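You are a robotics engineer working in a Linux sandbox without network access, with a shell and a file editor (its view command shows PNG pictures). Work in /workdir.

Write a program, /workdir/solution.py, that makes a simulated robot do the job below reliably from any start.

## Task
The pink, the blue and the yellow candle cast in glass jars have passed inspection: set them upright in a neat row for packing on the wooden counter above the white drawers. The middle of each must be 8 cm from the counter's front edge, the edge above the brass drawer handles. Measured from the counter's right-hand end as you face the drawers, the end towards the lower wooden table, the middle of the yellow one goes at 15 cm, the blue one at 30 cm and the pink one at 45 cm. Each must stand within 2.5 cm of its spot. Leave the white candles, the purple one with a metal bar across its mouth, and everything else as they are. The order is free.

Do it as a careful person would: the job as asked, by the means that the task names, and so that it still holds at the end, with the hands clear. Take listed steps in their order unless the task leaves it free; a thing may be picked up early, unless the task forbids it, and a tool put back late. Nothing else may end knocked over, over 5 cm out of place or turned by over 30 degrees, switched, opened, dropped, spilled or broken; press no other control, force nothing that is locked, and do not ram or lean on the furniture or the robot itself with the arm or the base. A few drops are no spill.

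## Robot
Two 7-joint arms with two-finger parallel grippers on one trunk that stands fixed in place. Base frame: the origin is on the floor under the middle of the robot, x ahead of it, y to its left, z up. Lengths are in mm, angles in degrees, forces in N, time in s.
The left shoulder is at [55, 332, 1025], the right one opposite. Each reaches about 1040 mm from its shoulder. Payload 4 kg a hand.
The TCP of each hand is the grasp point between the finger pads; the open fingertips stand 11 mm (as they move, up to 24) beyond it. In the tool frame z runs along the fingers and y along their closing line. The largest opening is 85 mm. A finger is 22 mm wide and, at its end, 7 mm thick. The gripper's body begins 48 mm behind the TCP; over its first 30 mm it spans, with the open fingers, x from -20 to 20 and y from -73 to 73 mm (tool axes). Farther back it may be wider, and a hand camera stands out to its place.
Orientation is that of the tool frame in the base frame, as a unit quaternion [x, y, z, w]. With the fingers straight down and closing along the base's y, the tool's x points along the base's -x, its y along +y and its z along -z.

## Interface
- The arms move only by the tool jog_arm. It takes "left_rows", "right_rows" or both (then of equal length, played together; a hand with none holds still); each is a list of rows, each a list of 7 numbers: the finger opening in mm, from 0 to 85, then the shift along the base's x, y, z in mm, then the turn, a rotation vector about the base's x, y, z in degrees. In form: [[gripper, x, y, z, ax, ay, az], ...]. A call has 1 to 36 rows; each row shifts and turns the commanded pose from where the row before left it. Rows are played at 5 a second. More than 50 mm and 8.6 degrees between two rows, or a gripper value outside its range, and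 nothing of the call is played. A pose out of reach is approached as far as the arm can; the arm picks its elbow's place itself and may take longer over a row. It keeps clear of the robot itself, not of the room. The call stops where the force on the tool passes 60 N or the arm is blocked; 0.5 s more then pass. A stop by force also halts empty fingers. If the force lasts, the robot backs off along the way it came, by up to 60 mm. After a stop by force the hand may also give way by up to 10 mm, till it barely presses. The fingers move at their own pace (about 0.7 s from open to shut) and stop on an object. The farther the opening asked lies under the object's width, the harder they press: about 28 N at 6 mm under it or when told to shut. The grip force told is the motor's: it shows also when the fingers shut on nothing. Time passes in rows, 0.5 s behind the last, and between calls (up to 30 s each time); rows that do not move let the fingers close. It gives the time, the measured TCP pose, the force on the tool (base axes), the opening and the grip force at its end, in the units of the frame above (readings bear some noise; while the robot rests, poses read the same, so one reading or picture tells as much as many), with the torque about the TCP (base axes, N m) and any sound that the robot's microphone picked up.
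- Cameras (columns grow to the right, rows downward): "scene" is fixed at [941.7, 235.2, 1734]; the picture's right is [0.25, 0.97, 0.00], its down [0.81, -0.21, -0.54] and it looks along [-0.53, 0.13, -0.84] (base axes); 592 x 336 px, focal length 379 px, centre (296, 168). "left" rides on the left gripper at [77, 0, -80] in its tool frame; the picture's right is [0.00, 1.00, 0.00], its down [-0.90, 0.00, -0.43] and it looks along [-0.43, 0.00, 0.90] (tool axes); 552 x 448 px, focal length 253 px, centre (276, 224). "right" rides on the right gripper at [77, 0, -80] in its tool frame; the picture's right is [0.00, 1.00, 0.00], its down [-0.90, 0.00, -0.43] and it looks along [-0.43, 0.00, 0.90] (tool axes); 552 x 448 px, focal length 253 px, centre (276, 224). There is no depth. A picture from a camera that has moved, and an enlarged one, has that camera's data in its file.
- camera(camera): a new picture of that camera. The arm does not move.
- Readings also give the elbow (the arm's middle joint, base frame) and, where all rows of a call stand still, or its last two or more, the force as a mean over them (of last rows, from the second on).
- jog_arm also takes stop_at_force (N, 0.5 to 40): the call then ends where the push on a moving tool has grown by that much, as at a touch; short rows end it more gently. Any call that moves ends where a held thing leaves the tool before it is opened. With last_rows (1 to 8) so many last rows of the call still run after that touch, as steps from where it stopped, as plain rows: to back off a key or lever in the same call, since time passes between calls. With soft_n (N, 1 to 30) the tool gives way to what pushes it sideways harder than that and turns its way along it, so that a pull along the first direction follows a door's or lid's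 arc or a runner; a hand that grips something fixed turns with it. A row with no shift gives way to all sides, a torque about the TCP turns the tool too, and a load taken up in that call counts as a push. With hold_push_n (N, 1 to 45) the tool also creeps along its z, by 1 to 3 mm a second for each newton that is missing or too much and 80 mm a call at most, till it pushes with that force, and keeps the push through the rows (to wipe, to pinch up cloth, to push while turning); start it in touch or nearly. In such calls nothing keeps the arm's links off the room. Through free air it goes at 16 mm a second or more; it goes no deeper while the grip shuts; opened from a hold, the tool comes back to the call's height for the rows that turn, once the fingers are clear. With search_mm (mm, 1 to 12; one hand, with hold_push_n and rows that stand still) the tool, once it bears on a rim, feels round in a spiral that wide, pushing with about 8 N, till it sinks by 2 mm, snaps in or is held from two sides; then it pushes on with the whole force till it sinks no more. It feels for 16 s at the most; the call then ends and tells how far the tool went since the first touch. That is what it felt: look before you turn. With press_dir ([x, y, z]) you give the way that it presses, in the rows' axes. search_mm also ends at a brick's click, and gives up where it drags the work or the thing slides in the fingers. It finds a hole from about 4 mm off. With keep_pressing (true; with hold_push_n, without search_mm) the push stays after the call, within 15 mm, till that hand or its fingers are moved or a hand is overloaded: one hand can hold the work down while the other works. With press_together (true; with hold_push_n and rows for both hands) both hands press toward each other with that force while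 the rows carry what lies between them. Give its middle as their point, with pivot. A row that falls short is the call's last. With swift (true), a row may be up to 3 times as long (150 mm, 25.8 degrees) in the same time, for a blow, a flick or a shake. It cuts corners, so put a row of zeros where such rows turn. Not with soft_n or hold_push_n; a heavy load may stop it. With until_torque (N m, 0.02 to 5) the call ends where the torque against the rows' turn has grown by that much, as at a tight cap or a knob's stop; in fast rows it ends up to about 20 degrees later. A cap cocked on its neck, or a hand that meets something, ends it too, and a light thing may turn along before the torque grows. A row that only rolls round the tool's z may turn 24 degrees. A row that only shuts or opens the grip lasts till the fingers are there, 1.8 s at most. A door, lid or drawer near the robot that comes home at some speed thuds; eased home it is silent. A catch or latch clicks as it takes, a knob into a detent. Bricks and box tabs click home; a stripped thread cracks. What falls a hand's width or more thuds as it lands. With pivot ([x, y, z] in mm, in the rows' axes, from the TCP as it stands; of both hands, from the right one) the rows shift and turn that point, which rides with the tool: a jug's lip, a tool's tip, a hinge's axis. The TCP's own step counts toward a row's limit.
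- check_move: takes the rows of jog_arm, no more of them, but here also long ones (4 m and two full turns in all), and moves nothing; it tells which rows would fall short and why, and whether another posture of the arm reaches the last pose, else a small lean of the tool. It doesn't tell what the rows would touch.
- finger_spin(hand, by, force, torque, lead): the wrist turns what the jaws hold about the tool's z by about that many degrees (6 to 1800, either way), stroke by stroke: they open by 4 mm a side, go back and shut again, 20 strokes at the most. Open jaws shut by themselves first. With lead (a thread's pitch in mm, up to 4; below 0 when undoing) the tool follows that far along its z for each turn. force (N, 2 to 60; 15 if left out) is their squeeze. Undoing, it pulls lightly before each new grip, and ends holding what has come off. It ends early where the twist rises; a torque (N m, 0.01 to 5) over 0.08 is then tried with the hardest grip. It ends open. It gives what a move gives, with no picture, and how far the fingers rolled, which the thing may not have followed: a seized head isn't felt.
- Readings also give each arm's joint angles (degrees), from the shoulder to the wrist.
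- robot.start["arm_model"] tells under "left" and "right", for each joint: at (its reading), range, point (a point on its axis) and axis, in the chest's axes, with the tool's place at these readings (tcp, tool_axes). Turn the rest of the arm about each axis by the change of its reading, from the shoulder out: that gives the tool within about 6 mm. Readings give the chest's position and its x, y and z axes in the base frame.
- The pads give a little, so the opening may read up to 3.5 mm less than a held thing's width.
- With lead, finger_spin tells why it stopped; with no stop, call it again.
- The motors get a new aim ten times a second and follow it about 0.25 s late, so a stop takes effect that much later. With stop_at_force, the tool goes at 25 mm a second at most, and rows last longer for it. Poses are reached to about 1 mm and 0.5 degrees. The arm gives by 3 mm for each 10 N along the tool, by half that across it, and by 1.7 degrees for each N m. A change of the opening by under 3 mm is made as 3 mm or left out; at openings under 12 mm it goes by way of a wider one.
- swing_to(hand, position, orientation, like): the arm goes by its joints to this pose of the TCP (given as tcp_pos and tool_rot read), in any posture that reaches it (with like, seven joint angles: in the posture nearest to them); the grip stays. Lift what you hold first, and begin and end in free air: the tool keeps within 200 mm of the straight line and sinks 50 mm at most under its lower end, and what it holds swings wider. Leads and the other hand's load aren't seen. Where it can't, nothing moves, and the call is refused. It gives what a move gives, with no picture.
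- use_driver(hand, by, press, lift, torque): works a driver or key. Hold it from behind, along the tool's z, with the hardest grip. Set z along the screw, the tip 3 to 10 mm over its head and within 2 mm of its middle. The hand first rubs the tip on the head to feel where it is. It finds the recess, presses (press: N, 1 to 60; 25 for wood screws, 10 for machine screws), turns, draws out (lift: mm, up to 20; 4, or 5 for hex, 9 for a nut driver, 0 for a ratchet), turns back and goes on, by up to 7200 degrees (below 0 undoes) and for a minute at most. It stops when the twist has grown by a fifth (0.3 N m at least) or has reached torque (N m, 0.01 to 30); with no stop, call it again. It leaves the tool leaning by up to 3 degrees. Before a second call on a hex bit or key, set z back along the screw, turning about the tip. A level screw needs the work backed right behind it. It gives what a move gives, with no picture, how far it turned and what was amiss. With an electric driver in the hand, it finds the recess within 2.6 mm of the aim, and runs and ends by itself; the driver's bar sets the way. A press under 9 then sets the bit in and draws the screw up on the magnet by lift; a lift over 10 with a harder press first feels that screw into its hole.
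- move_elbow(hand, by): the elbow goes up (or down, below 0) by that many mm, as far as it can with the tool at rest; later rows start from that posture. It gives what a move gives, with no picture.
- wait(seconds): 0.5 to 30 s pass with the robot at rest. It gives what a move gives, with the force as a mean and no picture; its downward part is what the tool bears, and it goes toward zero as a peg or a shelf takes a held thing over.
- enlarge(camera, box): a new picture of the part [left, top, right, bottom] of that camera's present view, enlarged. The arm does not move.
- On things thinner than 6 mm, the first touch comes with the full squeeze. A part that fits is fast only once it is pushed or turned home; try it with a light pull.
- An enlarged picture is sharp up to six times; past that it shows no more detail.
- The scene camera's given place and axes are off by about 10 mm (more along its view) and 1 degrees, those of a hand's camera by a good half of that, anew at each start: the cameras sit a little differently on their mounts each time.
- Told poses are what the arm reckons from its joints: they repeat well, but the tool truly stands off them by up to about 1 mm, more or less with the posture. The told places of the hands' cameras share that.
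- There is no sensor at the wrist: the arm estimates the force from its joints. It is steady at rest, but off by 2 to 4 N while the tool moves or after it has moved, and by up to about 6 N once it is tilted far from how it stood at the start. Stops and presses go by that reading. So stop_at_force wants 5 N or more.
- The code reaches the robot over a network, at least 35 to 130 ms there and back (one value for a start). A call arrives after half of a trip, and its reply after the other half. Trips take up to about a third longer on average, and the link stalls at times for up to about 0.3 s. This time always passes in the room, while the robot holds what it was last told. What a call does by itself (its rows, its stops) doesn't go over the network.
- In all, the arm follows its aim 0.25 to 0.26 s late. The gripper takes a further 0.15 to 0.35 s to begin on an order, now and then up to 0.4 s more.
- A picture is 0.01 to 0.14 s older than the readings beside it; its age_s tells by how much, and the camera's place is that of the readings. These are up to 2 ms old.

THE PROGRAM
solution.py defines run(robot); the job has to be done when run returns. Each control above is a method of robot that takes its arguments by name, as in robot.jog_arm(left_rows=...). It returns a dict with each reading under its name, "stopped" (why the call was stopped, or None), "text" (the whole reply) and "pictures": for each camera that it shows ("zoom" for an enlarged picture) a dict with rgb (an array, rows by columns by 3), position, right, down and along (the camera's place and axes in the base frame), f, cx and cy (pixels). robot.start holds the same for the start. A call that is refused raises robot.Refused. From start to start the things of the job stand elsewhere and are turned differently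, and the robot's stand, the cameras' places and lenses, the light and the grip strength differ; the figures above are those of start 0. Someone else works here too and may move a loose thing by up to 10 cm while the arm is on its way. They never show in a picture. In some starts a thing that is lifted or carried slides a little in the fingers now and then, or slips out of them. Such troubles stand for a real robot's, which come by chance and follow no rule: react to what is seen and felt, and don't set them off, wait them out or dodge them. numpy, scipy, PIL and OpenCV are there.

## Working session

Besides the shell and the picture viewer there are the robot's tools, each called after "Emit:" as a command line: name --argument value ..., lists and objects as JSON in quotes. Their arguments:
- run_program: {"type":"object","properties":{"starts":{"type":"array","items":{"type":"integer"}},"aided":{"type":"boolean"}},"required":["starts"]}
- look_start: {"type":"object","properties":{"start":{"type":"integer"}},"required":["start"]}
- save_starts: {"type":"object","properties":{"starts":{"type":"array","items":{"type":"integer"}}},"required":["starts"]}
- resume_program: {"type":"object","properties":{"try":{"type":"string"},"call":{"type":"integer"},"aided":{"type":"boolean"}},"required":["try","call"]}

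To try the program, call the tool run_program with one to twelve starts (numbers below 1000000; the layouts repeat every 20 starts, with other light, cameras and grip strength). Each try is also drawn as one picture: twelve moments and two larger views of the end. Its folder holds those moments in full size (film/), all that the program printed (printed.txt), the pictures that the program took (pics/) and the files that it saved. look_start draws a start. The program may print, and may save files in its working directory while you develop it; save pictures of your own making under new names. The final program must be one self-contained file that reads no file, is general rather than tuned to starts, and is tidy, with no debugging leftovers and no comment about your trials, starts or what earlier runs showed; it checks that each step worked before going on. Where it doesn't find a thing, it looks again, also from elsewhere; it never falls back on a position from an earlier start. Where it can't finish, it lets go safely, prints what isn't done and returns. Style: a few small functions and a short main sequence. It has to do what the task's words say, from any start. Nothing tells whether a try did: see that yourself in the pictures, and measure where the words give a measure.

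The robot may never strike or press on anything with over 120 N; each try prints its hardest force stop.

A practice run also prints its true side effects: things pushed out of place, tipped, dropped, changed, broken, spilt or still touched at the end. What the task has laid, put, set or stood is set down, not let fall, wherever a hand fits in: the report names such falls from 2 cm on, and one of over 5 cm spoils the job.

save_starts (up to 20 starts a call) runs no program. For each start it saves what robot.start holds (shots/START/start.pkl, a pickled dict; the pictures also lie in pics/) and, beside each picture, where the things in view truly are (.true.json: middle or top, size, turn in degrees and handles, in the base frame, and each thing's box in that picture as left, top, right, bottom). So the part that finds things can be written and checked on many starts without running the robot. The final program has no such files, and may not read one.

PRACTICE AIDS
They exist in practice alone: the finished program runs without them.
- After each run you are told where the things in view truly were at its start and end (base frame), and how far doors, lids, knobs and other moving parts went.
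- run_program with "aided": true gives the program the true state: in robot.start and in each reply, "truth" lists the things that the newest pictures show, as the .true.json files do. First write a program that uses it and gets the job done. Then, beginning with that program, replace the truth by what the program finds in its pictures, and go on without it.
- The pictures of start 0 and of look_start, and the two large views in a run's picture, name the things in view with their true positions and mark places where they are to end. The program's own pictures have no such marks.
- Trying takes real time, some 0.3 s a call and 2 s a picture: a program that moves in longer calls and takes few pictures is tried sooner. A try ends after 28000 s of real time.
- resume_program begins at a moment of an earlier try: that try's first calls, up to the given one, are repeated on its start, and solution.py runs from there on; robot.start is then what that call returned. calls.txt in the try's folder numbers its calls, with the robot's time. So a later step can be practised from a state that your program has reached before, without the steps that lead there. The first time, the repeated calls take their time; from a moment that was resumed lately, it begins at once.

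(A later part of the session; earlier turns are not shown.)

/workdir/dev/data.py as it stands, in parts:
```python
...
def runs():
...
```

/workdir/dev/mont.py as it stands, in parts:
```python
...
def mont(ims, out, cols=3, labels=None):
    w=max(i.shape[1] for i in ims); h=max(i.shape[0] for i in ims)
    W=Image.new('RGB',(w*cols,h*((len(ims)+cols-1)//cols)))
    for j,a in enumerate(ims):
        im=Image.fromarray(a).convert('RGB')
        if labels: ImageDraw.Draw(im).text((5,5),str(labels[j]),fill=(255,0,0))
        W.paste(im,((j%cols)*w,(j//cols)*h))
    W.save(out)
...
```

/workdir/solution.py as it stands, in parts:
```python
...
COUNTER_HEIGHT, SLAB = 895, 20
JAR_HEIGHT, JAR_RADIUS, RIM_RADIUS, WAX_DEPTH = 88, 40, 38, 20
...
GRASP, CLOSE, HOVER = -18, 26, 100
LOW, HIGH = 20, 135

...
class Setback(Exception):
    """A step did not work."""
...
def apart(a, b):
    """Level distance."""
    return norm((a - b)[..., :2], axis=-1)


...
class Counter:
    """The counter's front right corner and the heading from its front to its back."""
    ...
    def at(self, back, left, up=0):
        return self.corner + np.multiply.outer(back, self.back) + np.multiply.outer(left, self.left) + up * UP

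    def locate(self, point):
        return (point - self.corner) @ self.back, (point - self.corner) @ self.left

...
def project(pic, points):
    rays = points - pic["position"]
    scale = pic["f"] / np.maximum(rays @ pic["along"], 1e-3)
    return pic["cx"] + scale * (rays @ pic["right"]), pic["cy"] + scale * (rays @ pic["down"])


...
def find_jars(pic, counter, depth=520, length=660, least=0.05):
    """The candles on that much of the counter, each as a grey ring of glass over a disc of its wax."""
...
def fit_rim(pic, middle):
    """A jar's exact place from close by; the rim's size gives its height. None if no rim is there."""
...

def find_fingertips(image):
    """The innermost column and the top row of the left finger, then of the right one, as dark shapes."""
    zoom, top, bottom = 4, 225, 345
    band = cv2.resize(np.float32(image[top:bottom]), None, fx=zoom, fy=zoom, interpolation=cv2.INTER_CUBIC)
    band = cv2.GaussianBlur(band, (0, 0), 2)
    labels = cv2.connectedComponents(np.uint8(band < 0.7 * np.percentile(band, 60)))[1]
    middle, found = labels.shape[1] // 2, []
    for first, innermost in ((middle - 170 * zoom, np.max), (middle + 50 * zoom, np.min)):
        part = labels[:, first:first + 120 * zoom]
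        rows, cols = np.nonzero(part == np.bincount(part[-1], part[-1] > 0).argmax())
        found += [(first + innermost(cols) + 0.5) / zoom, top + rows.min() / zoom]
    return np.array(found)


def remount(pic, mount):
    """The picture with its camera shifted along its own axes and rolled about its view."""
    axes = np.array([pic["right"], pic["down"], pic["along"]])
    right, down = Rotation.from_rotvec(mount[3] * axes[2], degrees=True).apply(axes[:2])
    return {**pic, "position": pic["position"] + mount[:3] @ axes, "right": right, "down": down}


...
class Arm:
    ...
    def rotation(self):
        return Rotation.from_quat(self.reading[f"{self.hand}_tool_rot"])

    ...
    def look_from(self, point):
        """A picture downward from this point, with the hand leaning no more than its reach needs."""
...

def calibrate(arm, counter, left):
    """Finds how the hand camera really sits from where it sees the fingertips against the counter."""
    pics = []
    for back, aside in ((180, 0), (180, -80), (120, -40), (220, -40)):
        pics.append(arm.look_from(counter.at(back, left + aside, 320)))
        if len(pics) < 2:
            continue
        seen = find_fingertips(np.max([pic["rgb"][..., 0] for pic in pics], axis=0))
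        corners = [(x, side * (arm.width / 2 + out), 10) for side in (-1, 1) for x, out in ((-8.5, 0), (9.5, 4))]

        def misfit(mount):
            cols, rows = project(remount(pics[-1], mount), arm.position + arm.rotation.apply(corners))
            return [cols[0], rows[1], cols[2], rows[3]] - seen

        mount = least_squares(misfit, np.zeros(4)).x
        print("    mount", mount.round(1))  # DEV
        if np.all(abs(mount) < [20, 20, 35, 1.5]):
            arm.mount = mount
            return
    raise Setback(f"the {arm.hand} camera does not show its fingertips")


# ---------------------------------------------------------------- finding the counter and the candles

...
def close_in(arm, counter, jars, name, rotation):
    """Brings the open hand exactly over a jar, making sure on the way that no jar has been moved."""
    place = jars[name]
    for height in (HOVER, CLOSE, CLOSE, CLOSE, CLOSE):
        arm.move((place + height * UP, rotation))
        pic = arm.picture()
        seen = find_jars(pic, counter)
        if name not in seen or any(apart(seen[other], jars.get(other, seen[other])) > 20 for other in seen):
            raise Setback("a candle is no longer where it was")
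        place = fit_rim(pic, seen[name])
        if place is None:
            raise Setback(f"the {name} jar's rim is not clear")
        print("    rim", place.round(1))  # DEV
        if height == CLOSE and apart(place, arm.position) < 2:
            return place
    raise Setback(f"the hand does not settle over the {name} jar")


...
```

```bash
cd /workdir && ls runs runs/008_start1 && ls runs/008_start1/pics | head -20 && head -30 runs/008_start1/printed.txt && ls dev && cat dev/data.py dev/mont.py dev/t2.py
```

```text
runs:
002_start1
003_start0
003_start13
003_start2
003_start8
004_start0
004_start13
004_start2
004_start8
005_start23
005_start24
005_start25
005_start27
005_start29
005_start30
005_start35
005_start36
005_start42
005_start48
008_start1

runs/008_start1:
calls.txt
film
film.png
pics
printed.txt
solution.py
000_left.json
000_left.png
000_right.json
000_right.png
000_scene.json
000_scene.png
001_scene.json
001_scene.png
009_right.json
009_right.png
011_right.json
011_right.png
014_right.json
014_right.png
016_right.json
016_right.png
018_right.json
018_right.png
021_right.json
021_right.png
    left 3.8 [ 307.   266.3 1180. ] 85.2 0.1 [1.5, -1.4, 1.5] [-1.1, 315.1, 1441.0] 
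    left 6.8 [ 306.9  266.4 1180. ] 85.2 0.2 [0.5, -0.4, 2.1] [-0.9, 298.0, 1440.1] 
    right 9.8 [ 310.8 -269.3 1180.2] 85.2 0.1 [0.4, 0.4, 0.1] [11.0, -353.1, 1441.9] 
    right 12.8 [ 310.7 -268.8 1180.3] 85.2 0.0 [0.5, 0.2, 0.1] [9.0, -343.9, 1442.0] 
    right 15.8 [ 746.8 -204.2 1112.3] 85.2 0.3 [-1.9, -0.3, -0.3] [331.1, -289.9, 1344.0] 
    right 16.8 [ 743.7 -278.5 1111.9] 85.2 0.2 [-0.9, -0.1, -0.4] [316.9, -320.0, 1358.1] 
    mount [-10.8  -1.2 -22.8   0.5]
    rough [ 606. -194.  895.] -0.43013859099604934
    right 17.9 [ 713.7 -335.9 1131.6] 85.2 0.0 [-0.2, -0.1, -0.3] [286.0, -338.0, 1379.1] 
    right 20.6 [ 583.6   25.8 1191.6] 85.2 0.1 [0.4, -1.6, -0.9] [252.0, -223.7, 1384.1] 
    counter [ 599.1 -230.4  895. ] 0.06986140900395066
    right 21.5 [ 575.3   26.  1191.8] 85.2 0.1 [0.5, -1.2, -0.4] [245.9, -229.0, 1388.9] 
    right 23.2 [ 570.1 -135.9 1191.5] 85.2 0.0 [-0.8, 0.7, 0.6] [176.0, -302.1, 1428.0] 
    right 25.5 [ 772.5   52.8 1154. ] 85.2 0.0 [-2.3, -3.0, -0.8] [310.9, -216.1, 1343.0] 
    right 28.2 [ 600.6  190.8 1185. ] 85.2 0.1 [-0.7, -1.5, -0.7] [257.9, -171.1, 1361.1] 
    right 31.6 [ 743.1 -127.3 1157.7] 85.2 0.1 [-2.0, -2.0, 0.4] [305.0, -270.1, 1362.0] 
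    right 34.4 [ 771.5  202.5 1123.3] 85.2 0.0 [-1.4, -2.6, 0.4] [368.0, -109.1, 1207.9] 
    jars {'blue': [185.0, 321.0], 'yellow': [222.0, 195.0]}
moving the blue candle with the right hand
    [ 31. -40. 180.] [ 33. -40. 180.] 20 [[185.0, 321.0], [130.0, 312.0], [130.0, 310.0], [80.0, 300.0]]
    right 36.2 [ 784.8   91.  1082.8] 85.2 0.0 [-1.2, -0.8, 1.1] [344.2, -170.2, 1291.1] 
    rim [ 785.1   97.4 1001.4]
    right 38.2 [ 785.1   96.8 1026.8] 85.2 0.1 [-2.4, -0.6, 1.5] [348.1, -167.2, 1285.0] 
    rim [ 785.3   97.4 1003. ]
    right 41.1 [785.3  97.6 997.8] 85.2 0.6 [-1.3, -1.2, 3.0] [346.0, -164.0, 1284.9] stopped in row 9 (right hand): the force on the tool changed by as much as was asked; the commanded pose now lies on the row's line, as far along as the tool got
    right 42.2 [785.3  97.5 998.1] 85.2 0.6 [-1.0, -1.5, 3.6] [347.9, -164.9, 1284.1] 
    right 44.8 [ 785.3   97.3 1082.7] 85.2 0.0 [-1.4, -2.1, -1.1] [346.0, -166.9, 1286.1] 
the right arm stopped: stopped in row 9 (right hand): the force on the tool changed by as much as was asked; the commanded pose now lies on the row's line, as far along as the tool got; looking again
    right 47.5 [ 574.8   26.8 1191.1] 85.2 0.1 [-1.0, -1.0, 1.4] [236.1, -217.0, 1390.1] 
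    right 50.1 [ 570.1 -136.7 1192.6] 85.2 0.0 [-0.6, -0.3, -0.1] [173.0, -288.9, 1428.1] 
data.py
explore.py
m.png
m2.png
mont.py
scenes0.png
scenes1.png
t1.py
t2.py
t3.py
t4.py
t5.py
vis.py
import glob, pickle, json, re, numpy as np, cv2
def frame(c):
    yaw=np.radians(c['yaw']); inw=-np.array([np.cos(yaw),np.sin(yaw),0]); lf=np.array([-inw[1],inw[0],0])
    return np.array(c['top'])-130*inw-310*lf, inw, lf
def label(jars,O,lf):
    js=sorted(jars,key=lambda j:(np.array(j)-O)@lf)
    return dict(zip(['pink','yellow','blue'],map(np.array,js)))
def scenes():
    for d in sorted(glob.glob('shots/*'),key=lambda s:int(s[6:])):
        st=pickle.load(open(d+'/start.pkl','rb')); T=json.load(open(d+'/pics/000_scene.true.json'))['things']
        O,inw,lf=frame([t for t in T if t['name']=='stock counter'][0])
        yield dict(start=int(d[6:]),tag='scene',pic=st['pictures']['scene'],O=O,inw=inw,lf=lf,true=label([t['centre'] for t in T if t['name']=='jar candle'],O,lf),st=st)
def runs():
    for f in sorted(glob.glob('runs/00[45]_*/log.pkl')):
        L=pickle.load(open(f,'rb')); s=int(re.search(r'start(\d+)',f).group(1))
        a=np.radians(L[0]['az0']); inw=np.array([np.cos(a),np.sin(a),0]); lf=np.array([-inw[1],inw[0],0])
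        true=label(L[0]['jars'],L[0]['O'],lf)
        for e in L:
            now=[np.array(t['centre']) for t in e['truth'] if t['name']=='jar candle']
            true=dict(true)
            for k,p in true.items():
                c=[q for q in now if np.linalg.norm(q-p)<110]
                if c: true[k]=min(c,key=lambda q:np.linalg.norm(q-p))
            e.update(start=s,inw=inw,lf=lf,true=true)
        yield L
def proj(pic,P):
    d=np.asarray(P,float)-pic['position']; z=d@pic['along']
    return np.stack([pic['cx']+pic['f']*(d@pic['right'])/z,pic['cy']+pic['f']*(d@pic['down'])/z],-1)
import sys, pickle, numpy as np
from PIL import Image, ImageDraw
def mont(ims, out, cols=3, labels=None):
    w=max(i.shape[1] for i in ims); h=max(i.shape[0] for i in ims)
    W=Image.new('RGB',(w*cols,h*((len(ims)+cols-1)//cols)))
    for j,a in enumerate(ims):
        im=Image.fromarray(a).convert('RGB')
        if labels: ImageDraw.Draw(im).text((5,5),str(labels[j]),fill=(255,0,0))
        W.paste(im,((j%cols)*w,(j//cols)*h))
    W.save(out)
if __name__=='__main__':
    L=pickle.load(open(sys.argv[1],'rb'))
    idx=[int(i) for i in sys.argv[2:]] or range(len(L))
    mont([L[i]['pic']['rgb'] for i in idx],'dev/m.png',labels=[f"{i} {L[i]['tag']}" for i in idx])
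import sys,time; sys.path.insert(0,'/workdir/dev')
from data import *
from vis import *
np.set_printoptions(precision=1,suppress=True,linewidth=170)
E={}; M=[]
for L in runs():
    seen=fingertips(np.max([e['pic']['rgb'][...,0] for e in L[1:5]],0))
    e=L[4]; m=mount_error(e['pic'],e['pos'],Rotation.from_quat(e['quat']),e['width'],seen); M.append(m)
    line=[]
    for e in L[1:]:
        pic=corrected(e['pic'],m); R=Rotation.from_quat(e['quat']); y=R.apply([0,1,0]); f=np.cross(UP,y)
        if e['tag']=='end':
            az=e['az0']
            l2,q,h2=find_edge(pic,e['O']-SLAB*UP,az+90+np.arange(-2,2.1,.25),(-450,0),(-150,150),1.0)
            E.setdefault('end',[]).append([l2,(q-e['O'])@e['lf'],(h2-90-az)*10]); continue
        if e['tag']=='over':
            az=e['az0']
            l2,q,h2=find_edge(pic,e['O'],az+np.arange(-2,2.1,.25),(0,600),(-70,70),1.0)
            E.setdefault('front',[]).append([l2,(q-e['O'])@e['inw'],(h2-az)*10])
        for k,p in e['true'].items():
            if e['tag']!='over' and np.linalg.norm(p-e['jar'])>100: continue
            r=fit_rim(pic,p+[0,0,44]+np.random.randn(3)*[2,2,1])
            if r is None: print('none',e['start'],e['tag'],k); continue
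            d=r[0]-p-[0,0,44]
            E.setdefault(e['tag'],[]).append([d@y,d@f,d[2],r[1]*100])
            if e['tag']=='near': line.append(np.array(E['near'][-1]))
    print(L[0]['start'],m,*line)
print('mount',np.mean(M,0),np.std(M,0))
for k,v in E.items(): v=np.array(v); print(k,len(v),'mean',v.mean(0),'sd',v.std(0),'min',v.min(0),'max',v.max(0))
```

```bash
cd /workdir && python3 -c "
import sys; sys.path.insert(0,'dev')
from mont import *
import numpy as np
from PIL import Image
ims=[np.array(Image.open(f'runs/008_start1/pics/{n}_right.png').convert('RGB')) for n in ['009','011','014','016']]
mont(ims,'dev/m.png',2)
"
```

```text
(no output)
```

View /workdir/dev/m.png

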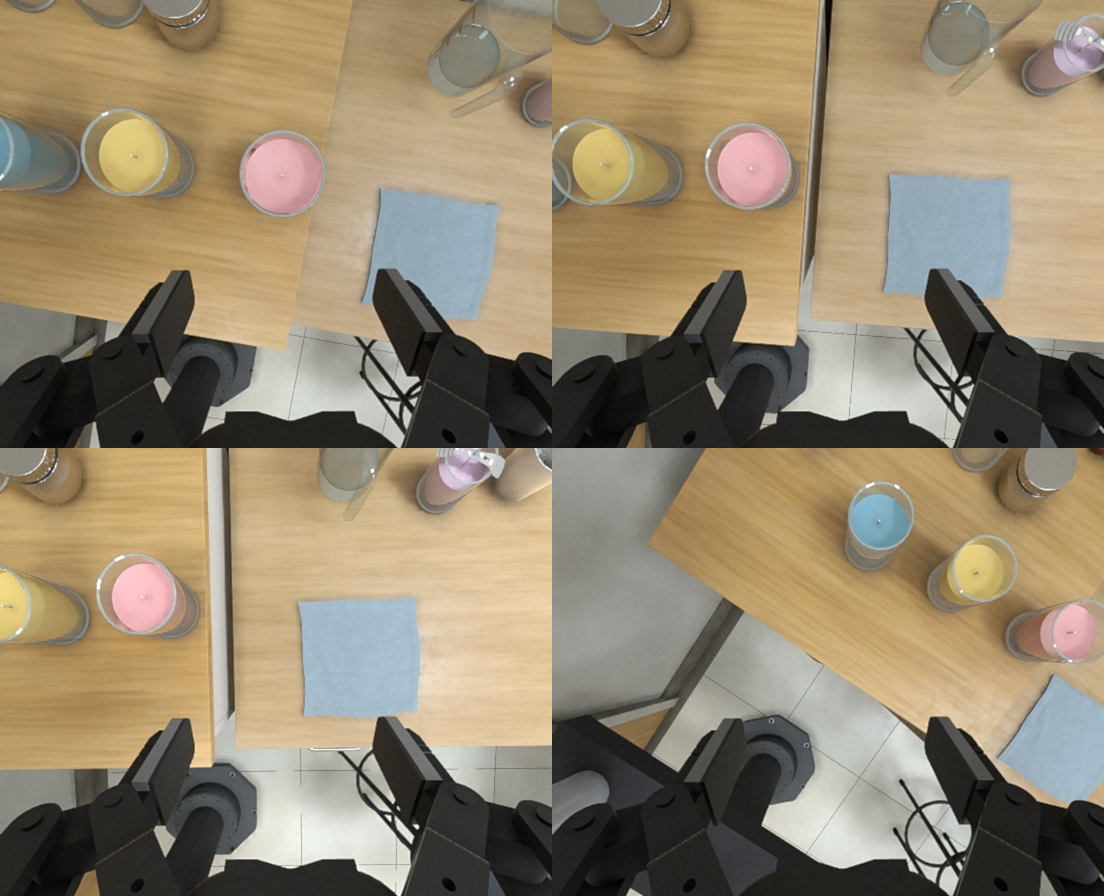

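```bash
cd /workdir && cat runs/008_start1/pics/009_right.json; head -30 runs/008_start1/calls.txt | cut -c1-200; cat > dev/t6.py <<'E'
import sys; sys.path.insert(0,'/workdir'); sys.path.insert(0,'/workdir/dev')
import json, numpy as np, cv2
from PIL import Image
import solution as S
def load(run,n):
    import glob
    f=glob.glob(f'runs/{run}/pics/{n:03d}_*.png')[0]
    return np.array(Image.open(f).convert('RGB')), json.load(open(f[:-4]+'.json'))
ims=[load('008_start1',n)[0] for n in (9,11,14,16)]
for k in (1,2,3,4):
    print(k,'R',S.find_fingertips(np.max([i[...,0] for i in ims[:k]],0)),'V',S.find_fingertips(np.max([i.max(-1) for i in ims[:k]],0)))
print(ims[0][240,440],ims[0][290,400],ims[0][280,385],ims[0][230,150])
E
python3 dev/t6.py
```

```text
{"position": [787.3, -195.5, 1214.7], "right": [0.1888, -0.982, 0.0059], "down": [-0.9801, -0.188, 0.0645], "along": [-0.0622, -0.0179, -0.9979], "f": 253.0, "cx": 276.0, "cy": 224.0, "age_s": 0.1}1 0.1 s camera
2 3.8 s jog_arm
3 6.8 s jog_arm
4 9.8 s jog_arm
5 12.8 s jog_arm
6 15.8 s jog_arm
7 15.8 s camera
8 16.8 s jog_arm
9 16.9 s camera
10 17.9 s jog_arm
11 17.9 s camera
12 20.6 s jog_arm
13 20.6 s camera
14 21.5 s jog_arm
15 21.5 s camera
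16 23.2 s jog_arm
17 23.3 s camera
18 25.5 s jog_arm
19 25.5 s camera
20 28.2 s jog_arm
21 28.3 s camera
22 31.6 s jog_arm
23 31.6 s camera
24 34.4 s jog_arm
25 34.5 s camera
26 36.2 s jog_arm
27 36.3 s camera
28 38.2 s jog_arm
29 38.3 s camera
30 41.1 s jog_arm
1 R [225.875 270.    371.875 268.   ] V [225.875 270.    372.375 268.25 ]
2 R [218.875 270.    372.125 268.   ] V [218.875 270.    372.375 268.5  ]
3 R [221.125 270.    372.625 268.25 ] V [221.625 270.    372.625 268.25 ]
4 R [221.875 270.    372.625 268.5  ] V [221.875 270.    372.625 268.5  ]
[149 170 184] [92 92 89] [41 36 28] [175 145  97]
```

```bash
cd /workdir && python3 - <<'E'
import re
s=open('solution.py').read()
old=s[s.index('def find_fingertips'):s.index('def remount')]
new='''def find_fingertips(image):
    """The innermost column and the top row of the left fingertip, then of the right one, as dark shapes."""
    zoom, top, bottom = 4, 225, 320
    band = cv2.resize(np.float32(image[top:bottom]), None, fx=zoom, fy=zoom, interpolation=cv2.INTER_CUBIC)
    band = cv2.GaussianBlur(band, (0, 0), 2)
    labels = cv2.connectedComponents(np.uint8(band < 0.7 * np.percentile(band, 60)))[1]
    middle, found = labels.shape[1] // 2, []
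    for first, innermost in ((middle - 170 * zoom, np.max), (middle + 50 * zoom, np.min)):
        part = labels[:, first:first + 120 * zoom]
        rows, cols = np.nonzero(part == np.bincount(part[-1], part[-1] > 0).argmax())
        tip = rows < rows.min() + 42 * zoom
        found += [(first + innermost(cols[tip]) + 0.5) / zoom, top + rows.min() / zoom]
    return np.array(found)


'''
s=s.replace(old,new)
open('solution.py','w').write(s)
E
cat > dev/t6.py <<'E'
import sys; sys.path.insert(0,'/workdir'); sys.path.insert(0,'/workdir/dev')
import json, numpy as np, cv2
from PIL import Image
import solution as S
from data import *
np.set_printoptions(precision=1,suppress=True,linewidth=170)
def load(run,n):
    import glob
    f=glob.glob(f'runs/{run}/pics/{n:03d}_*.png')[0]
    d={k:(np.array(v) if isinstance(v,list) else v) for k,v in json.load(open(f[:-4]+'.json')).items()}
    return dict(d,rgb=np.array(Image.open(f).convert('RGB')))
if __name__=='__main__':
  ims=[load('008_start1',n)['rgb'] for n in (9,11,14,16)]
  for k in (1,2,3,4):
    print(k,'R',S.find_fingertips(np.max([i[...,0] for i in ims[:k]],0)),'V',S.find_fingertips(np.max([i.max(-1) for i in ims[:k]],0)))
  for L in runs():
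    ims=[e['pic']['rgb'] for e in L[1:5]]
    print(L[0]['start'],S.find_fingertips(np.max([i[...,0] for i in ims],0)),S.find_fingertips(np.max([i.max(-1) for i in ims],0)),S.find_fingertips(np.max([i.max(-1) for i in ims[:1]],0)),S.find_fingertips(np.max([i.max(-1) for i in ims[2:]],0)))
E
python3 dev/t6.py; ls runs/008_start1/pics | head -40 | tr '\n' ' '
```

```text
1 R [194.6 270.  371.9 268. ] V [194.6 270.  372.4 268.2]
2 R [194.6 270.  372.1 268. ] V [194.6 270.  372.4 268.5]
3 R [194.4 270.  372.6 268.2] V [194.4 270.  372.6 268.2]
4 R [194.6 270.  372.4 268.5] V [194.6 270.  372.4 268.5]
0 [180.9 263.  356.6 264. ] [180.9 263.  356.6 264. ] [180.6 263.2 356.9 264. ] [181.1 263.  356.9 264. ]
13 [180.6 282.  356.6 281.2] [180.6 282.  356.6 281.2] [225.9 276.  356.6 281.2] [180.6 282.  356.9 281.5]
2 [181.9 289.  348.6 290.5] [181.9 289.  348.6 290.5] [189.9 228.8 364.4 275.2] [181.9 289.2 348.6 290.5]
8 [187.4 261.2 351.4 261.5] [187.4 261.2 351.4 261.5] [187.4 261.2 351.4 261.5] [187.6 261.  351.4 261.2]
23 [187.6 278.  362.9 277.5] [187.6 278.  362.9 277.5] [187.6 278.2 362.6 277.2] [187.4 278.2 362.9 277.5]
24 [183.1 282.8 369.4 282. ] [183.1 282.8 369.4 282. ] [182.9 283.  369.1 282. ] [183.4 282.5 369.4 282. ]
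25 [195.9 273.5 372.1 274.8] [195.9 273.5 372.1 274.8] [195.9 273.5 372.1 274.5] [195.9 273.5 372.1 274.8]
27 [190.6 269.2 382.4 268.2] [190.6 269.2 382.4 268.2] [190.6 269.2 382.1 268. ] [190.4 269.5 382.4 268.2]
29 [170.4 271.8 373.1 272. ] [170.4 271.8 373.1 272. ] [170.4 271.8 372.9 271.8] [170.1 271.8 334.6 238. ]
30 [178.9 275.2 363.1 276.2] [178.9 275.2 363.1 276.2] [178.6 275.5 363.1 276. ] [178.6 275.5 363.1 276.2]
35 [174.4 278.8 362.6 278. ] [174.4 278.8 362.6 278. ] [174.4 279.  362.4 278. ] [174.4 278.5 362.6 278.2]
36 [202.1 281.8 380.9 282.8] [202.1 281.8 380.6 282.8] [201.9 282.  380.4 283. ] [225.9 281.8 380.6 283. ]
42 [183.1 283.8 366.6 282.8] [183.4 283.5 366.6 282.5] [191.4 225.  366.6 282.8] [183.4 283.5 366.6 282.5]
48 [185.1 280.  378.1 281.5] [185.1 280.  378.1 281.5] [185.1 280.2 377.9 281.5] [185.4 279.8 378.1 281.5]
000_left.json 000_left.png 000_right.json 000_right.png 000_scene.json 000_scene.png 001_scene.json 001_scene.png 009_right.json 009_right.png 011_right.json 011_right.png 014_right.json 014_right.png 016_right.json 016_right.png 018_right.json 018_right.png 021_right.json 021_right.png 023_right.json 023_right.png 025_right.json 025_right.png 028_right.json 028_right.png 031_right.json 031_right.png 033_right.json 033_right.png 035_right.json 035_right.png 042_right.json 042_right.png 044_right.json 044_right.png 047_right.json 047_right.png 049_right.json 049_right.png 
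```

```bash
cd /workdir && sed -i 's/zoom, top, bottom = 4, 225, 320/zoom, top, bottom = 4, 225, 335/' solution.py && cat > dev/t7.py <<'E'
from t6 import *
from scipy.spatial.transform import Rotation
from scipy.optimize import least_squares
from mont import mont
pics=[load('008_start1',n) for n in (9,11,14,16)]
seen=S.find_fingertips(np.max([p['rgb'].max(-1) for p in pics],0)); print(seen)
p=pics[1]
# tool pose from camera
al,ri,dn=p['along'],p['right'],p['down']
T=np.array([[0,1,0],[-0.9,0,-0.43],[-0.43,0,0.9]]); T/=np.linalg.norm(T,axis=1)[:,None]
R=np.array([ri,dn,al]).T@T
pos=np.array([743.7,-278.5,1111.9])
print(R.T@(p['position']-pos))
corners=np.array([(x, side * (85.2 / 2 + out), 10) for side in (-1, 1) for x, out in ((-8.5, 0), (9.5, 4))])
def misfit(m):
    c,r=S.project(S.remount(p,m),pos+corners@R.T); return [c[0],r[1],c[2],r[3]]-seen
m=least_squares(misfit,np.zeros(4)).x; print(m)
C=S.Counter((600,-240),0)
ims=[]
for n in (18,21,23,25,28,31,33,35):
    pic=S.remount(load('008_start1',n),m); ims.append(pic['rgb'])
    for least in (0.05,0.0):
        j=S.find_jars(pic,C,least=least)
        print(n,least,{k:np.round(C.locate(v)).tolist() for k,v in j.items()})
    if n>=33: print(S.fit_rim(pic,j['blue']))
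mont(ims[:6],'dev/m.png',3)
E
cd dev && cd .. && PYTHONPATH=dev python3 dev/t7.py
```

```text
Traceback (most recent call last):
  File "/workdir/dev/t7.py", line 1, in <module>
    from t6 import *
  File "/workdir/dev/t6.py", line 2, in <module>
    import json, numpy as np, cv2
ModuleNotFoundError: No module named 'cv2'
```

View /workdir/dev/m.png

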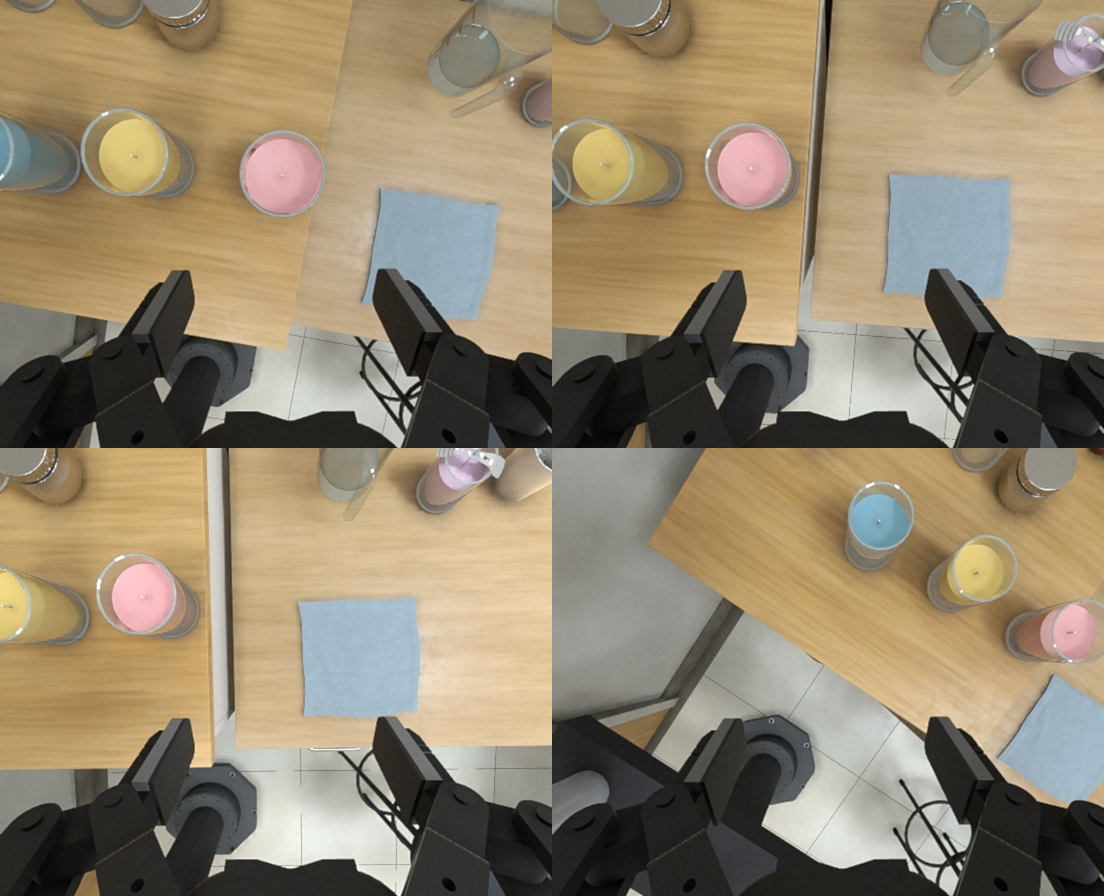

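```bash
cd /workdir && python3 dev/t7.py
```

```text
[194.6 270.  372.4 268.5]
[ 77.3   0.3 -79.6]
[-3.6  2.2 -3.4  0.4]
18 0.05 {'yellow': [210.0, 191.0], 'blue': [190.0, 332.0], 'pink': [218.0, 46.0]}
18 0.0 {'yellow': [210.0, 191.0], 'blue': [190.0, 332.0], 'pink': [218.0, 46.0]}
21 0.05 {'yellow': [209.0, 190.0], 'blue': [188.0, 328.0], 'pink': [218.0, 44.0]}
21 0.0 {'yellow': [209.0, 190.0], 'blue': [188.0, 328.0], 'pink': [218.0, 44.0]}
23 0.05 {'yellow': [210.0, 192.0], 'blue': [191.0, 332.0]}
23 0.0 {'yellow': [210.0, 192.0], 'blue': [191.0, 332.0], 'pink': [239.0, 68.0]}
25 0.05 {'yellow': [210.0, 191.0], 'blue': [191.0, 330.0]}
25 0.0 {'yellow': [210.0, 191.0], 'blue': [191.0, 330.0], 'pink': [70.0, 282.0]}
28 0.05 {'yellow': [209.0, 191.0], 'blue': [190.0, 329.0], 'pink': [216.0, 46.0]}
28 0.0 {'yellow': [209.0, 191.0], 'blue': [190.0, 329.0], 'pink': [216.0, 46.0]}
31 0.05 {'blue': [191.0, 332.0]}
31 0.0 {'yellow': [198.0, 216.0], 'blue': [191.0, 332.0], 'pink': [-40.0, 550.0]}
33 0.05 {'blue': [190.0, 332.0]}
33 0.0 {'yellow': [210.0, 192.0], 'blue': [190.0, 332.0], 'pink': [446.0, 146.0]}
[790.2  91.9 981.9]
35 0.05 {'blue': [191.0, 332.0]}
35 0.0 {'yellow': [208.0, 222.0], 'blue': [191.0, 332.0]}
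[790.2  91.9 983.3]
```

View /workdir/dev/m.png

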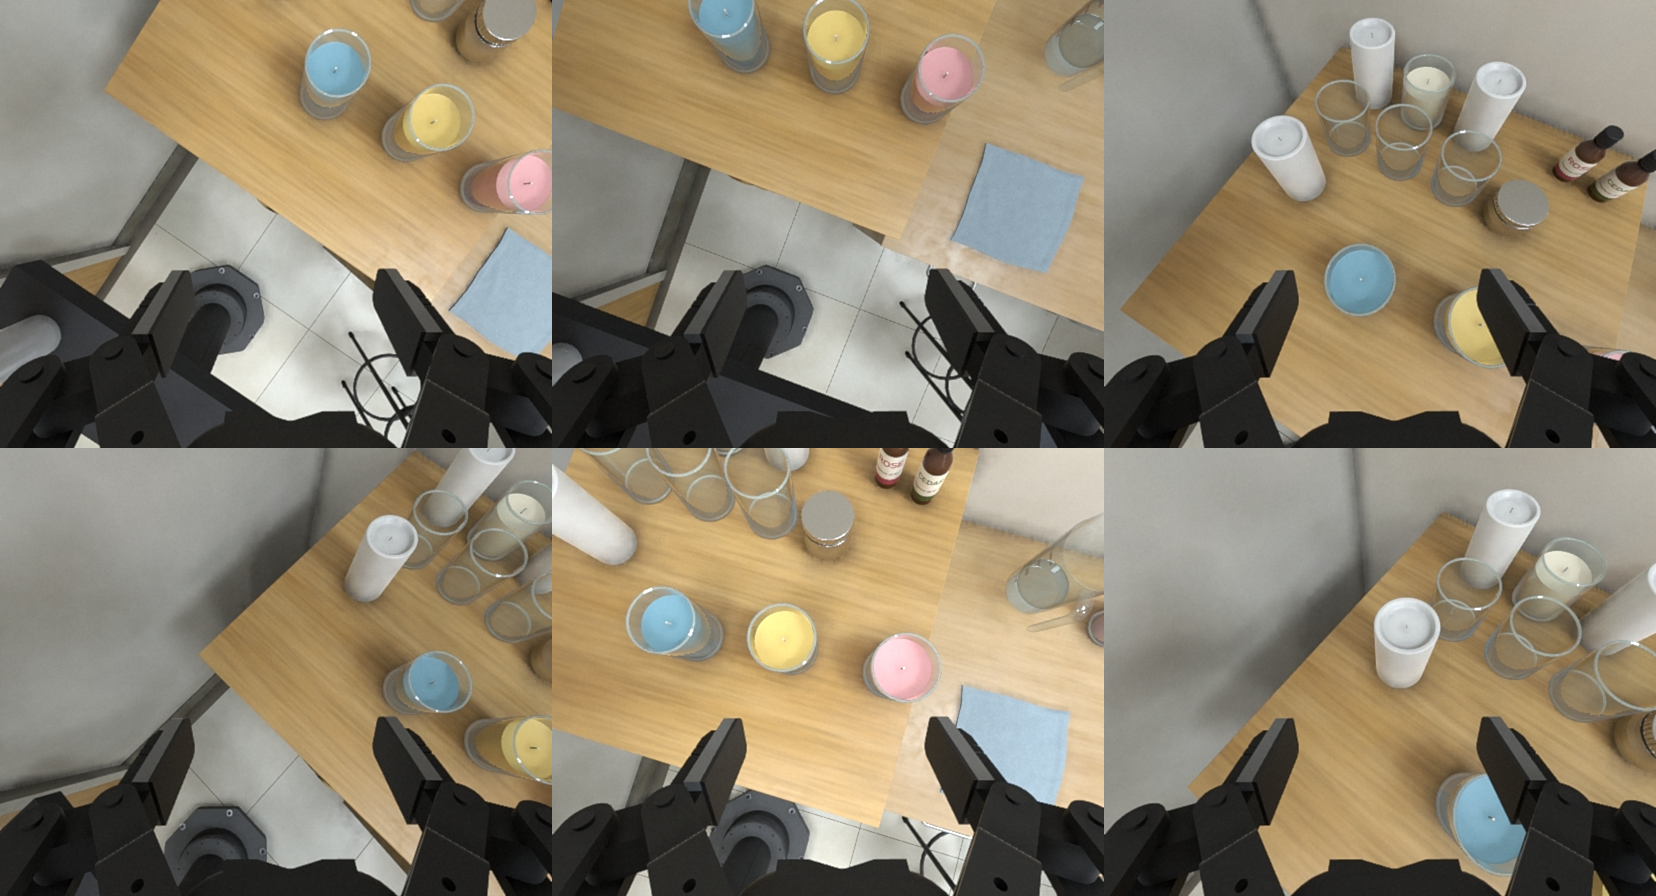

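```bash
cd /workdir && python3 - <<'E'
s=open('solution.py').read()
old=s[s.index('def calibrate'):s.index('# ---------------------------------------------------------------- finding the counter')]
new='''def fit_mount(arm, pic, seen):
    """The shift and roll of the hand camera that put the fingertips where they are seen."""
    corners = [(x, side * (arm.width / 2 + out), 10) for side in (-1, 1) for x, out in ((-8.5, 0), (9.5, 4))]

    def misfit(mount):
        cols, rows = project(remount(pic, mount), arm.position + arm.rotation.apply(corners))
        return [cols[0], rows[1], cols[2], rows[3]] - seen

    return least_squares(misfit, np.zeros(4)).x


def calibrate(arm, counter, left):
    """Finds how the hand camera really sits. Only the fingers stay dark in views of different places."""
    arm.mount, brightest, before = None, 0, np.inf
    for back, aside in ((200, 60), (170, -20), (200, -80), (240, 20), (140, 100)):
        pic = arm.look_from(counter.at(back, left + aside, 330))
        brightest = np.maximum(brightest, pic["rgb"].max(axis=-1))
        mount = fit_mount(arm, pic, find_fingertips(brightest))
        print("    mount", mount.round(1))  # DEV
        if norm(mount - before) < 1.2 and np.all(abs(mount) < [20, 20, 35, 1.5]):
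            arm.mount = mount
            return
        before = mount
    raise Setback(f"the {arm.hand} camera does not show its fingertips")


'''
s=s.replace(old,new)
s=s.replace('''        if height == CLOSE and apart(place, arm.position) < 2:
''','''        if abs(place[2] - COUNTER_HEIGHT - JAR_HEIGHT) > 10:
            arm.mount = None
            raise Setback(f"the {name} jar's rim is seen at a wrong height")
        if height == CLOSE and apart(place, arm.position) < 2:
''')
s=s.replace("LOW, HIGH = 20, 135","LOW, HIGH = 16, 135")
open('solution.py','w').write(s)
E
```

```text
(no output)
```

Emit:
run_program --starts '[1]'

```text
start 1: the program ran to its end; ended at 96 s after 69 calls; force stops 0; side effects: none; picture: runs/009_start1/film.png
truly, at the start (base frame, mm): jar candle middle [810.0, -48.0, 939.0], turned 180.0 degrees; stock counter top [730.0, 70.0, 895.0], turned 180.0 degrees; jar candle middle [790.0, 92.0, 939.0], turned 180.0 degrees; jar candle middle [817.0, -194.0, 939.0], turned -104.0 degrees
truly, at the end (base frame, mm): jar candle middle [681.0, -92.0, 939.0], turned -180.0 degrees; stock counter top [730.0, 70.0, 895.0], turned 180.0 degrees; jar candle middle [680.0, 58.0, 939.0], turned -178.0 degrees; jar candle middle [680.0, 209.0, 939.0], turned -73.0 degrees
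truly, parts that move: top stock drawers stock drawer slides from 0 (shut) to 475 (open) mm: 0 at the start, 0 to 0 on the way, 0 at the end; second stock drawers stock drawer slides from 0 (shut) to 475 (open) mm: 0 at the start, 0 to 0 on the way, 0 at the end; table drawer slides from 0 (shut) to 320 (open) mm: 0 at the start, 0 to 0 on the way, 0 at the end
 -5.0] [363.0, -181.0, 1276.0] 
    held [ 0.3 -0.1 19.2]
    right 58.1 [680.6  57.5 980.3] 78.4 37.2 [-0.6, -1.6, -4.8] [289.0, -218.0, 1359.8] 
    held [ 0.1  0.  18.9]
    right 58.9 [680.6  58.7 979.7] 78.4 37.3 [-1.0, -1.7, -4.2] [288.0, -214.9, 1358.9] 
    right 61.4 [680.8  58.5 964.4] 78.4 37.0 [-1.9, -1.6, -0.9] [292.0, -211.0, 1354.8] stopped in row 8 (right hand): the force on the tool changed by as much as was asked; the commanded pose now lies on the row's line, as far along as the tool got
    right 62.9 [680.8  58.5 964.4] 85.2 0.0 [-2.0, -1.5, 0.5] [292.0, -211.0, 1354.8] 
    right 65.1 [ 680.3   57.6 1082.2] 85.2 0.0 [-1.2, -1.7, 0.6] [265.0, -232.0, 1379.2] 
    right 66.5 [ 576.4   14.4 1192. ] 85.2 0.1 [0.2, -0.7, 0.0] [239.0, -237.9, 1394.2] 
    jars {'yellow': [80.0, 149.0], 'blue': [78.0, 299.0], 'pink': [215.0, 49.0]}
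moving the pink candle with the right hand
    [ 11. -35. 180.] [ 41. -35. 180.] 16 [[215.0, 49.0], [205.0, 229.0], [205.0, 370.0], [80.0, 450.0]]
    right 69.1 [ 816.5 -193.9 1083.5] 85.2 0.2 [-2.0, -1.6, -0.1] [335.9, -294.9, 1341.0] 
    rim [ 817.6 -196.1  984.8]
    right 70.3 [ 817.1 -195.1 1010.3] 85.2 0.1 [-1.2, -2.1, 1.1] [344.1, -295.1, 1334.1] 
    rim [ 817.1 -194.6  984.5]
    right 73.0 [ 817.1 -194.6  965.8] 85.2 0.0 [-2.1, -1.1, 2.3] [352.9, -291.1, 1324.0] 
    held [-0.3  0.2 17.4]
    right 74.9 [ 816.9 -194.1  967.3] 79.2 39.9 [-2.1, -1.1, 3.4] [353.0, -292.1, 1324.0] 
    right 76.2 [ 817.1 -194.1  981.4] 79.2 39.8 [-2.6, -1.2, -4.1] [349.8, -291.8, 1328.1] 
    held [ 0.1 -0.3 16.4]
    right 83.0 [681.2 206.8 981.7] 79.2 40.2 [-0.9, -2.1, -4.2] [324.0, -127.0, 1281.9] 
    held [ 0.5 -0.2 16.3]
    right 83.9 [680.  208.4 982. ] 79.2 39.9 [-0.9, -1.9, -3.9] [325.2, -126.0, 1280.1] 
    right 86.5 [680.  208.8 967.4] 79.2 39.5 [-0.9, -1.1, -0.5] [326.8, -124.9, 1278.0] stopped in row 9 (right hand): the force on the tool changed by as much as was asked; the commanded pose now lies on the row's line, as far along as the tool got
    right 88.1 [680.  208.8 967.4] 85.2 0.0 [-1.1, -1.7, 0.6] [326.8, -124.9, 1278.0] 
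    right 91.0 [ 679.8  208.4 1083.3] 85.2 0.0 [-1.0, -1.1, 0.1] [323.2, -120.8, 1279.0] 
    right 92.9 [ 576.2   13.3 1191.6] 85.2 0.1 [-0.4, 0.4, 0.2] [237.3, -233.1, 1394.1] 
    jars {'yellow': [82.0, 149.0], 'blue': [80.0, 299.0], 'pink': [80.0, 449.0]}
    right 95.9 [ 309.9 -267.4 1180.3] 85.2 0.0 [0.3, 1.1, 0.7] [9.2, -351.0, 1442.1] 
all three candles stand on their spots
```

View /workdir/runs/009_start1/film.png

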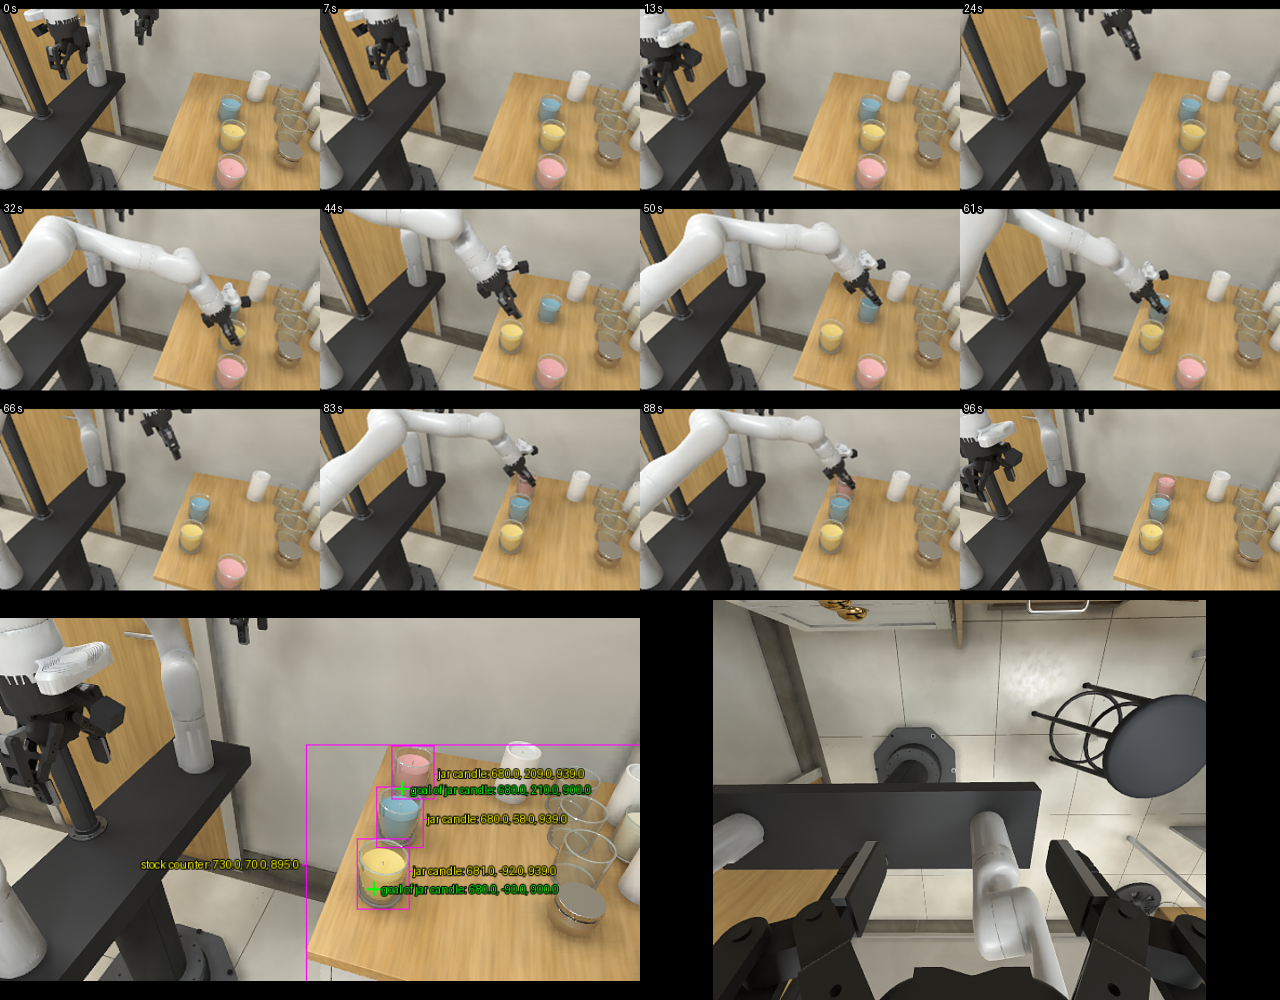

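```bash
cd /workdir && cut -c1-150 runs/009_start1/printed.txt | head -50
```

```text
    left 3.9 [ 306.8  266.6 1180.3] 85.2 0.1 [0.9, -0.8, 1.8] [-1.1, 315.1, 1441.0] 
    left 6.8 [ 306.6  266.8 1179.8] 85.2 0.2 [0.7, -0.7, 1.7] [-0.9, 298.0, 1440.1] 
    right 9.8 [ 310.9 -268.9 1179.9] 85.2 0.1 [0.3, 0.2, 0.0] [11.0, -353.0, 1442.0] 
    right 12.8 [ 309.5 -269.8 1180.2] 85.2 0.1 [0.3, 0.0, 0.3] [6.9, -344.8, 1442.0] 
    right 15.9 [ 781.  -142.4 1118.5] 85.2 0.1 [-2.2, -0.5, -0.4] [336.1, -273.1, 1336.9] 
    mount [-0.6  6.2 -2.2  5.6]
    right 17.2 [ 734.8 -223.6 1121.4] 85.2 0.1 [-0.6, -0.4, 0.1] [313.8, -302.1, 1359.0] 
    mount [-3.3  2.4 -2.9  0.5]
    right 18.2 [ 765.6 -278.8 1121.6] 85.2 0.0 [-1.5, -0.3, -1.3] [349.1, -320.1, 1331.0] 
    mount [-3.   2.3 -3.5  0.5]
    rough [ 606. -194.  895.] -0.43013859099604934
    right 20.1 [ 714.5 -334.4 1132.2] 85.2 0.0 [-1.7, -0.9, 0.1] [286.1, -341.2, 1379.9] 
    right 22.9 [ 583.    15.2 1192. ] 85.2 0.1 [-0.4, -1.0, 0.7] [248.1, -234.2, 1389.0] 
    counter [ 601.  -242.3  895. ] 0.06986140900395066
    right 23.8 [ 576.4   14.2 1191.2] 85.2 0.0 [0.9, -1.0, 0.5] [242.0, -238.0, 1393.0] 
    jars {'yellow': [210.0, 192.0], 'blue': [190.0, 334.0], 'pink': [218.0, 46.0]}
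moving the yellow candle with the right hand
    [ 21. -35. 180.] [ 21. -35. 180.] 16 [[210.0, 192.0], [145.0, 173.0], [145.0, 169.0], [80.0, 150.0]]
    right 27.2 [ 811.7  -50.1 1083.7] 85.2 0.0 [-1.2, -1.0, -1.1] [359.2, -239.0, 1307.1] 
    rim [810.5 -48.9 985.8]
    right 28.6 [ 809.5  -49.4 1012.7] 85.2 0.0 [-1.1, -1.2, -0.6] [358.1, -239.1, 1306.9] 
    rim [810.2 -48.4 983.2]
    right 31.5 [810.6 -47.9 964.8] 85.2 0.1 [-1.7, -2.1, 1.1] [368.0, -237.0, 1295.9] 
    held [-0.6 -0.1 19.3]
    right 33.2 [810.5 -47.8 964.8] 78.4 38.5 [-1.7, -2.3, 1.0] [368.0, -237.0, 1295.9] 
    right 34.4 [810.9 -47.5 980. ] 78.4 38.5 [-1.6, -2.2, -4.3] [366.1, -237.0, 1298.9] 
    held [-0.4 -0.5 18.9]
    right 37.2 [680.6 -93.  980. ] 78.4 38.5 [-0.4, 0.2, -3.2] [267.0, -275.0, 1386.9] 
    held [-0.1 -0.2 19.1]
    right 38.1 [681.1 -91.7 980. ] 78.4 37.8 [-0.9, -0.4, -3.3] [268.2, -274.1, 1387.0] 
    right 40.6 [681.9 -91.4 964.9] 78.4 38.5 [-1.6, -0.9, -1.2] [274.0, -271.0, 1382.0] stopped in row 8 (right hand): the force on the tool changed b
    right 42.1 [681.5 -91.5 965.2] 85.2 0.1 [-1.6, -0.8, -0.1] [272.9, -272.1, 1383.1] 
    right 44.3 [ 681.2  -91.4 1082. ] 85.2 0.2 [-1.8, -1.5, -0.9] [237.0, -285.9, 1403.9] 
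    right 45.8 [ 576.4   14.2 1192.2] 85.2 0.0 [-0.3, -1.5, 0.9] [243.0, -235.9, 1392.1] 
    jars {'yellow': [82.0, 148.0], 'blue': [188.0, 332.0], 'pink': [217.0, 45.0]}
moving the blue candle with the right hand
    [ 30. -40. 180.] [ 32. -40. 180.] 16 [[188.0, 332.0], [130.0, 318.0], [130.0, 314.0], [80.0, 300.0]]
    right 48.4 [ 788.7   89.5 1082.7] 85.2 0.1 [-2.4, -2.1, 0.1] [355.9, -182.9, 1284.9] 
    rim [790.7  91.2 981.7]
    right 49.8 [ 790.    91.1 1008.6] 85.2 0.0 [-2.0, -1.8, 0.1] [358.9, -182.9, 1282.1] 
    rim [790.2  91.6 982.6]
    right 52.4 [789.8  92.6 963.3] 85.2 0.0 [-2.4, -2.0, 1.0] [365.0, -179.0, 1273.1] 
    held [ 0.5 -1.  20.2]
    right 54.3 [790.2  92.2 964.1] 78.4 37.5 [-2.7, -1.7, 1.0] [364.9, -179.7, 1273.0] 
    right 55.5 [790.7  92.2 980. ] 78.4 37.2 [-2.1, -1.9, -5.0] [363.0, -181.0, 1276.0] 
    held [ 0.3 -0.1 19.2]
    right 58.1 [680.6  57.5 980.3] 78.4 37.2 [-0.6, -1.6, -4.8] [289.0, -218.0, 1359.8] 
    held [ 0.1  0.  18.9]
    right 58.9 [680.6  58.7 979.7] 78.4 37.3 [-1.0, -1.7, -4.2] [288.0, -214.9, 1358.9] 
    right 61.4 [680.8  58.5 964.4] 78.4 37.0 [-1.9, -1.6, -0.9] [292.0, -211.0, 1354.8] stopped in row 8 (right hand): the force on the tool changed b
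```

```bash
cd /workdir && cp solution.py dev/sol_v1.py && cat > dev/brief.sh <<'E'
#!/bin/bash
# short view of what runs printed
for d in "$@"; do echo "== $d"; grep -v -E '^    (left|right) |^    rim|^    held \[|^    mount' $d/printed.txt | cut -c1-190; done
E
chmod +x dev/brief.sh
```

```text
(no output)
```

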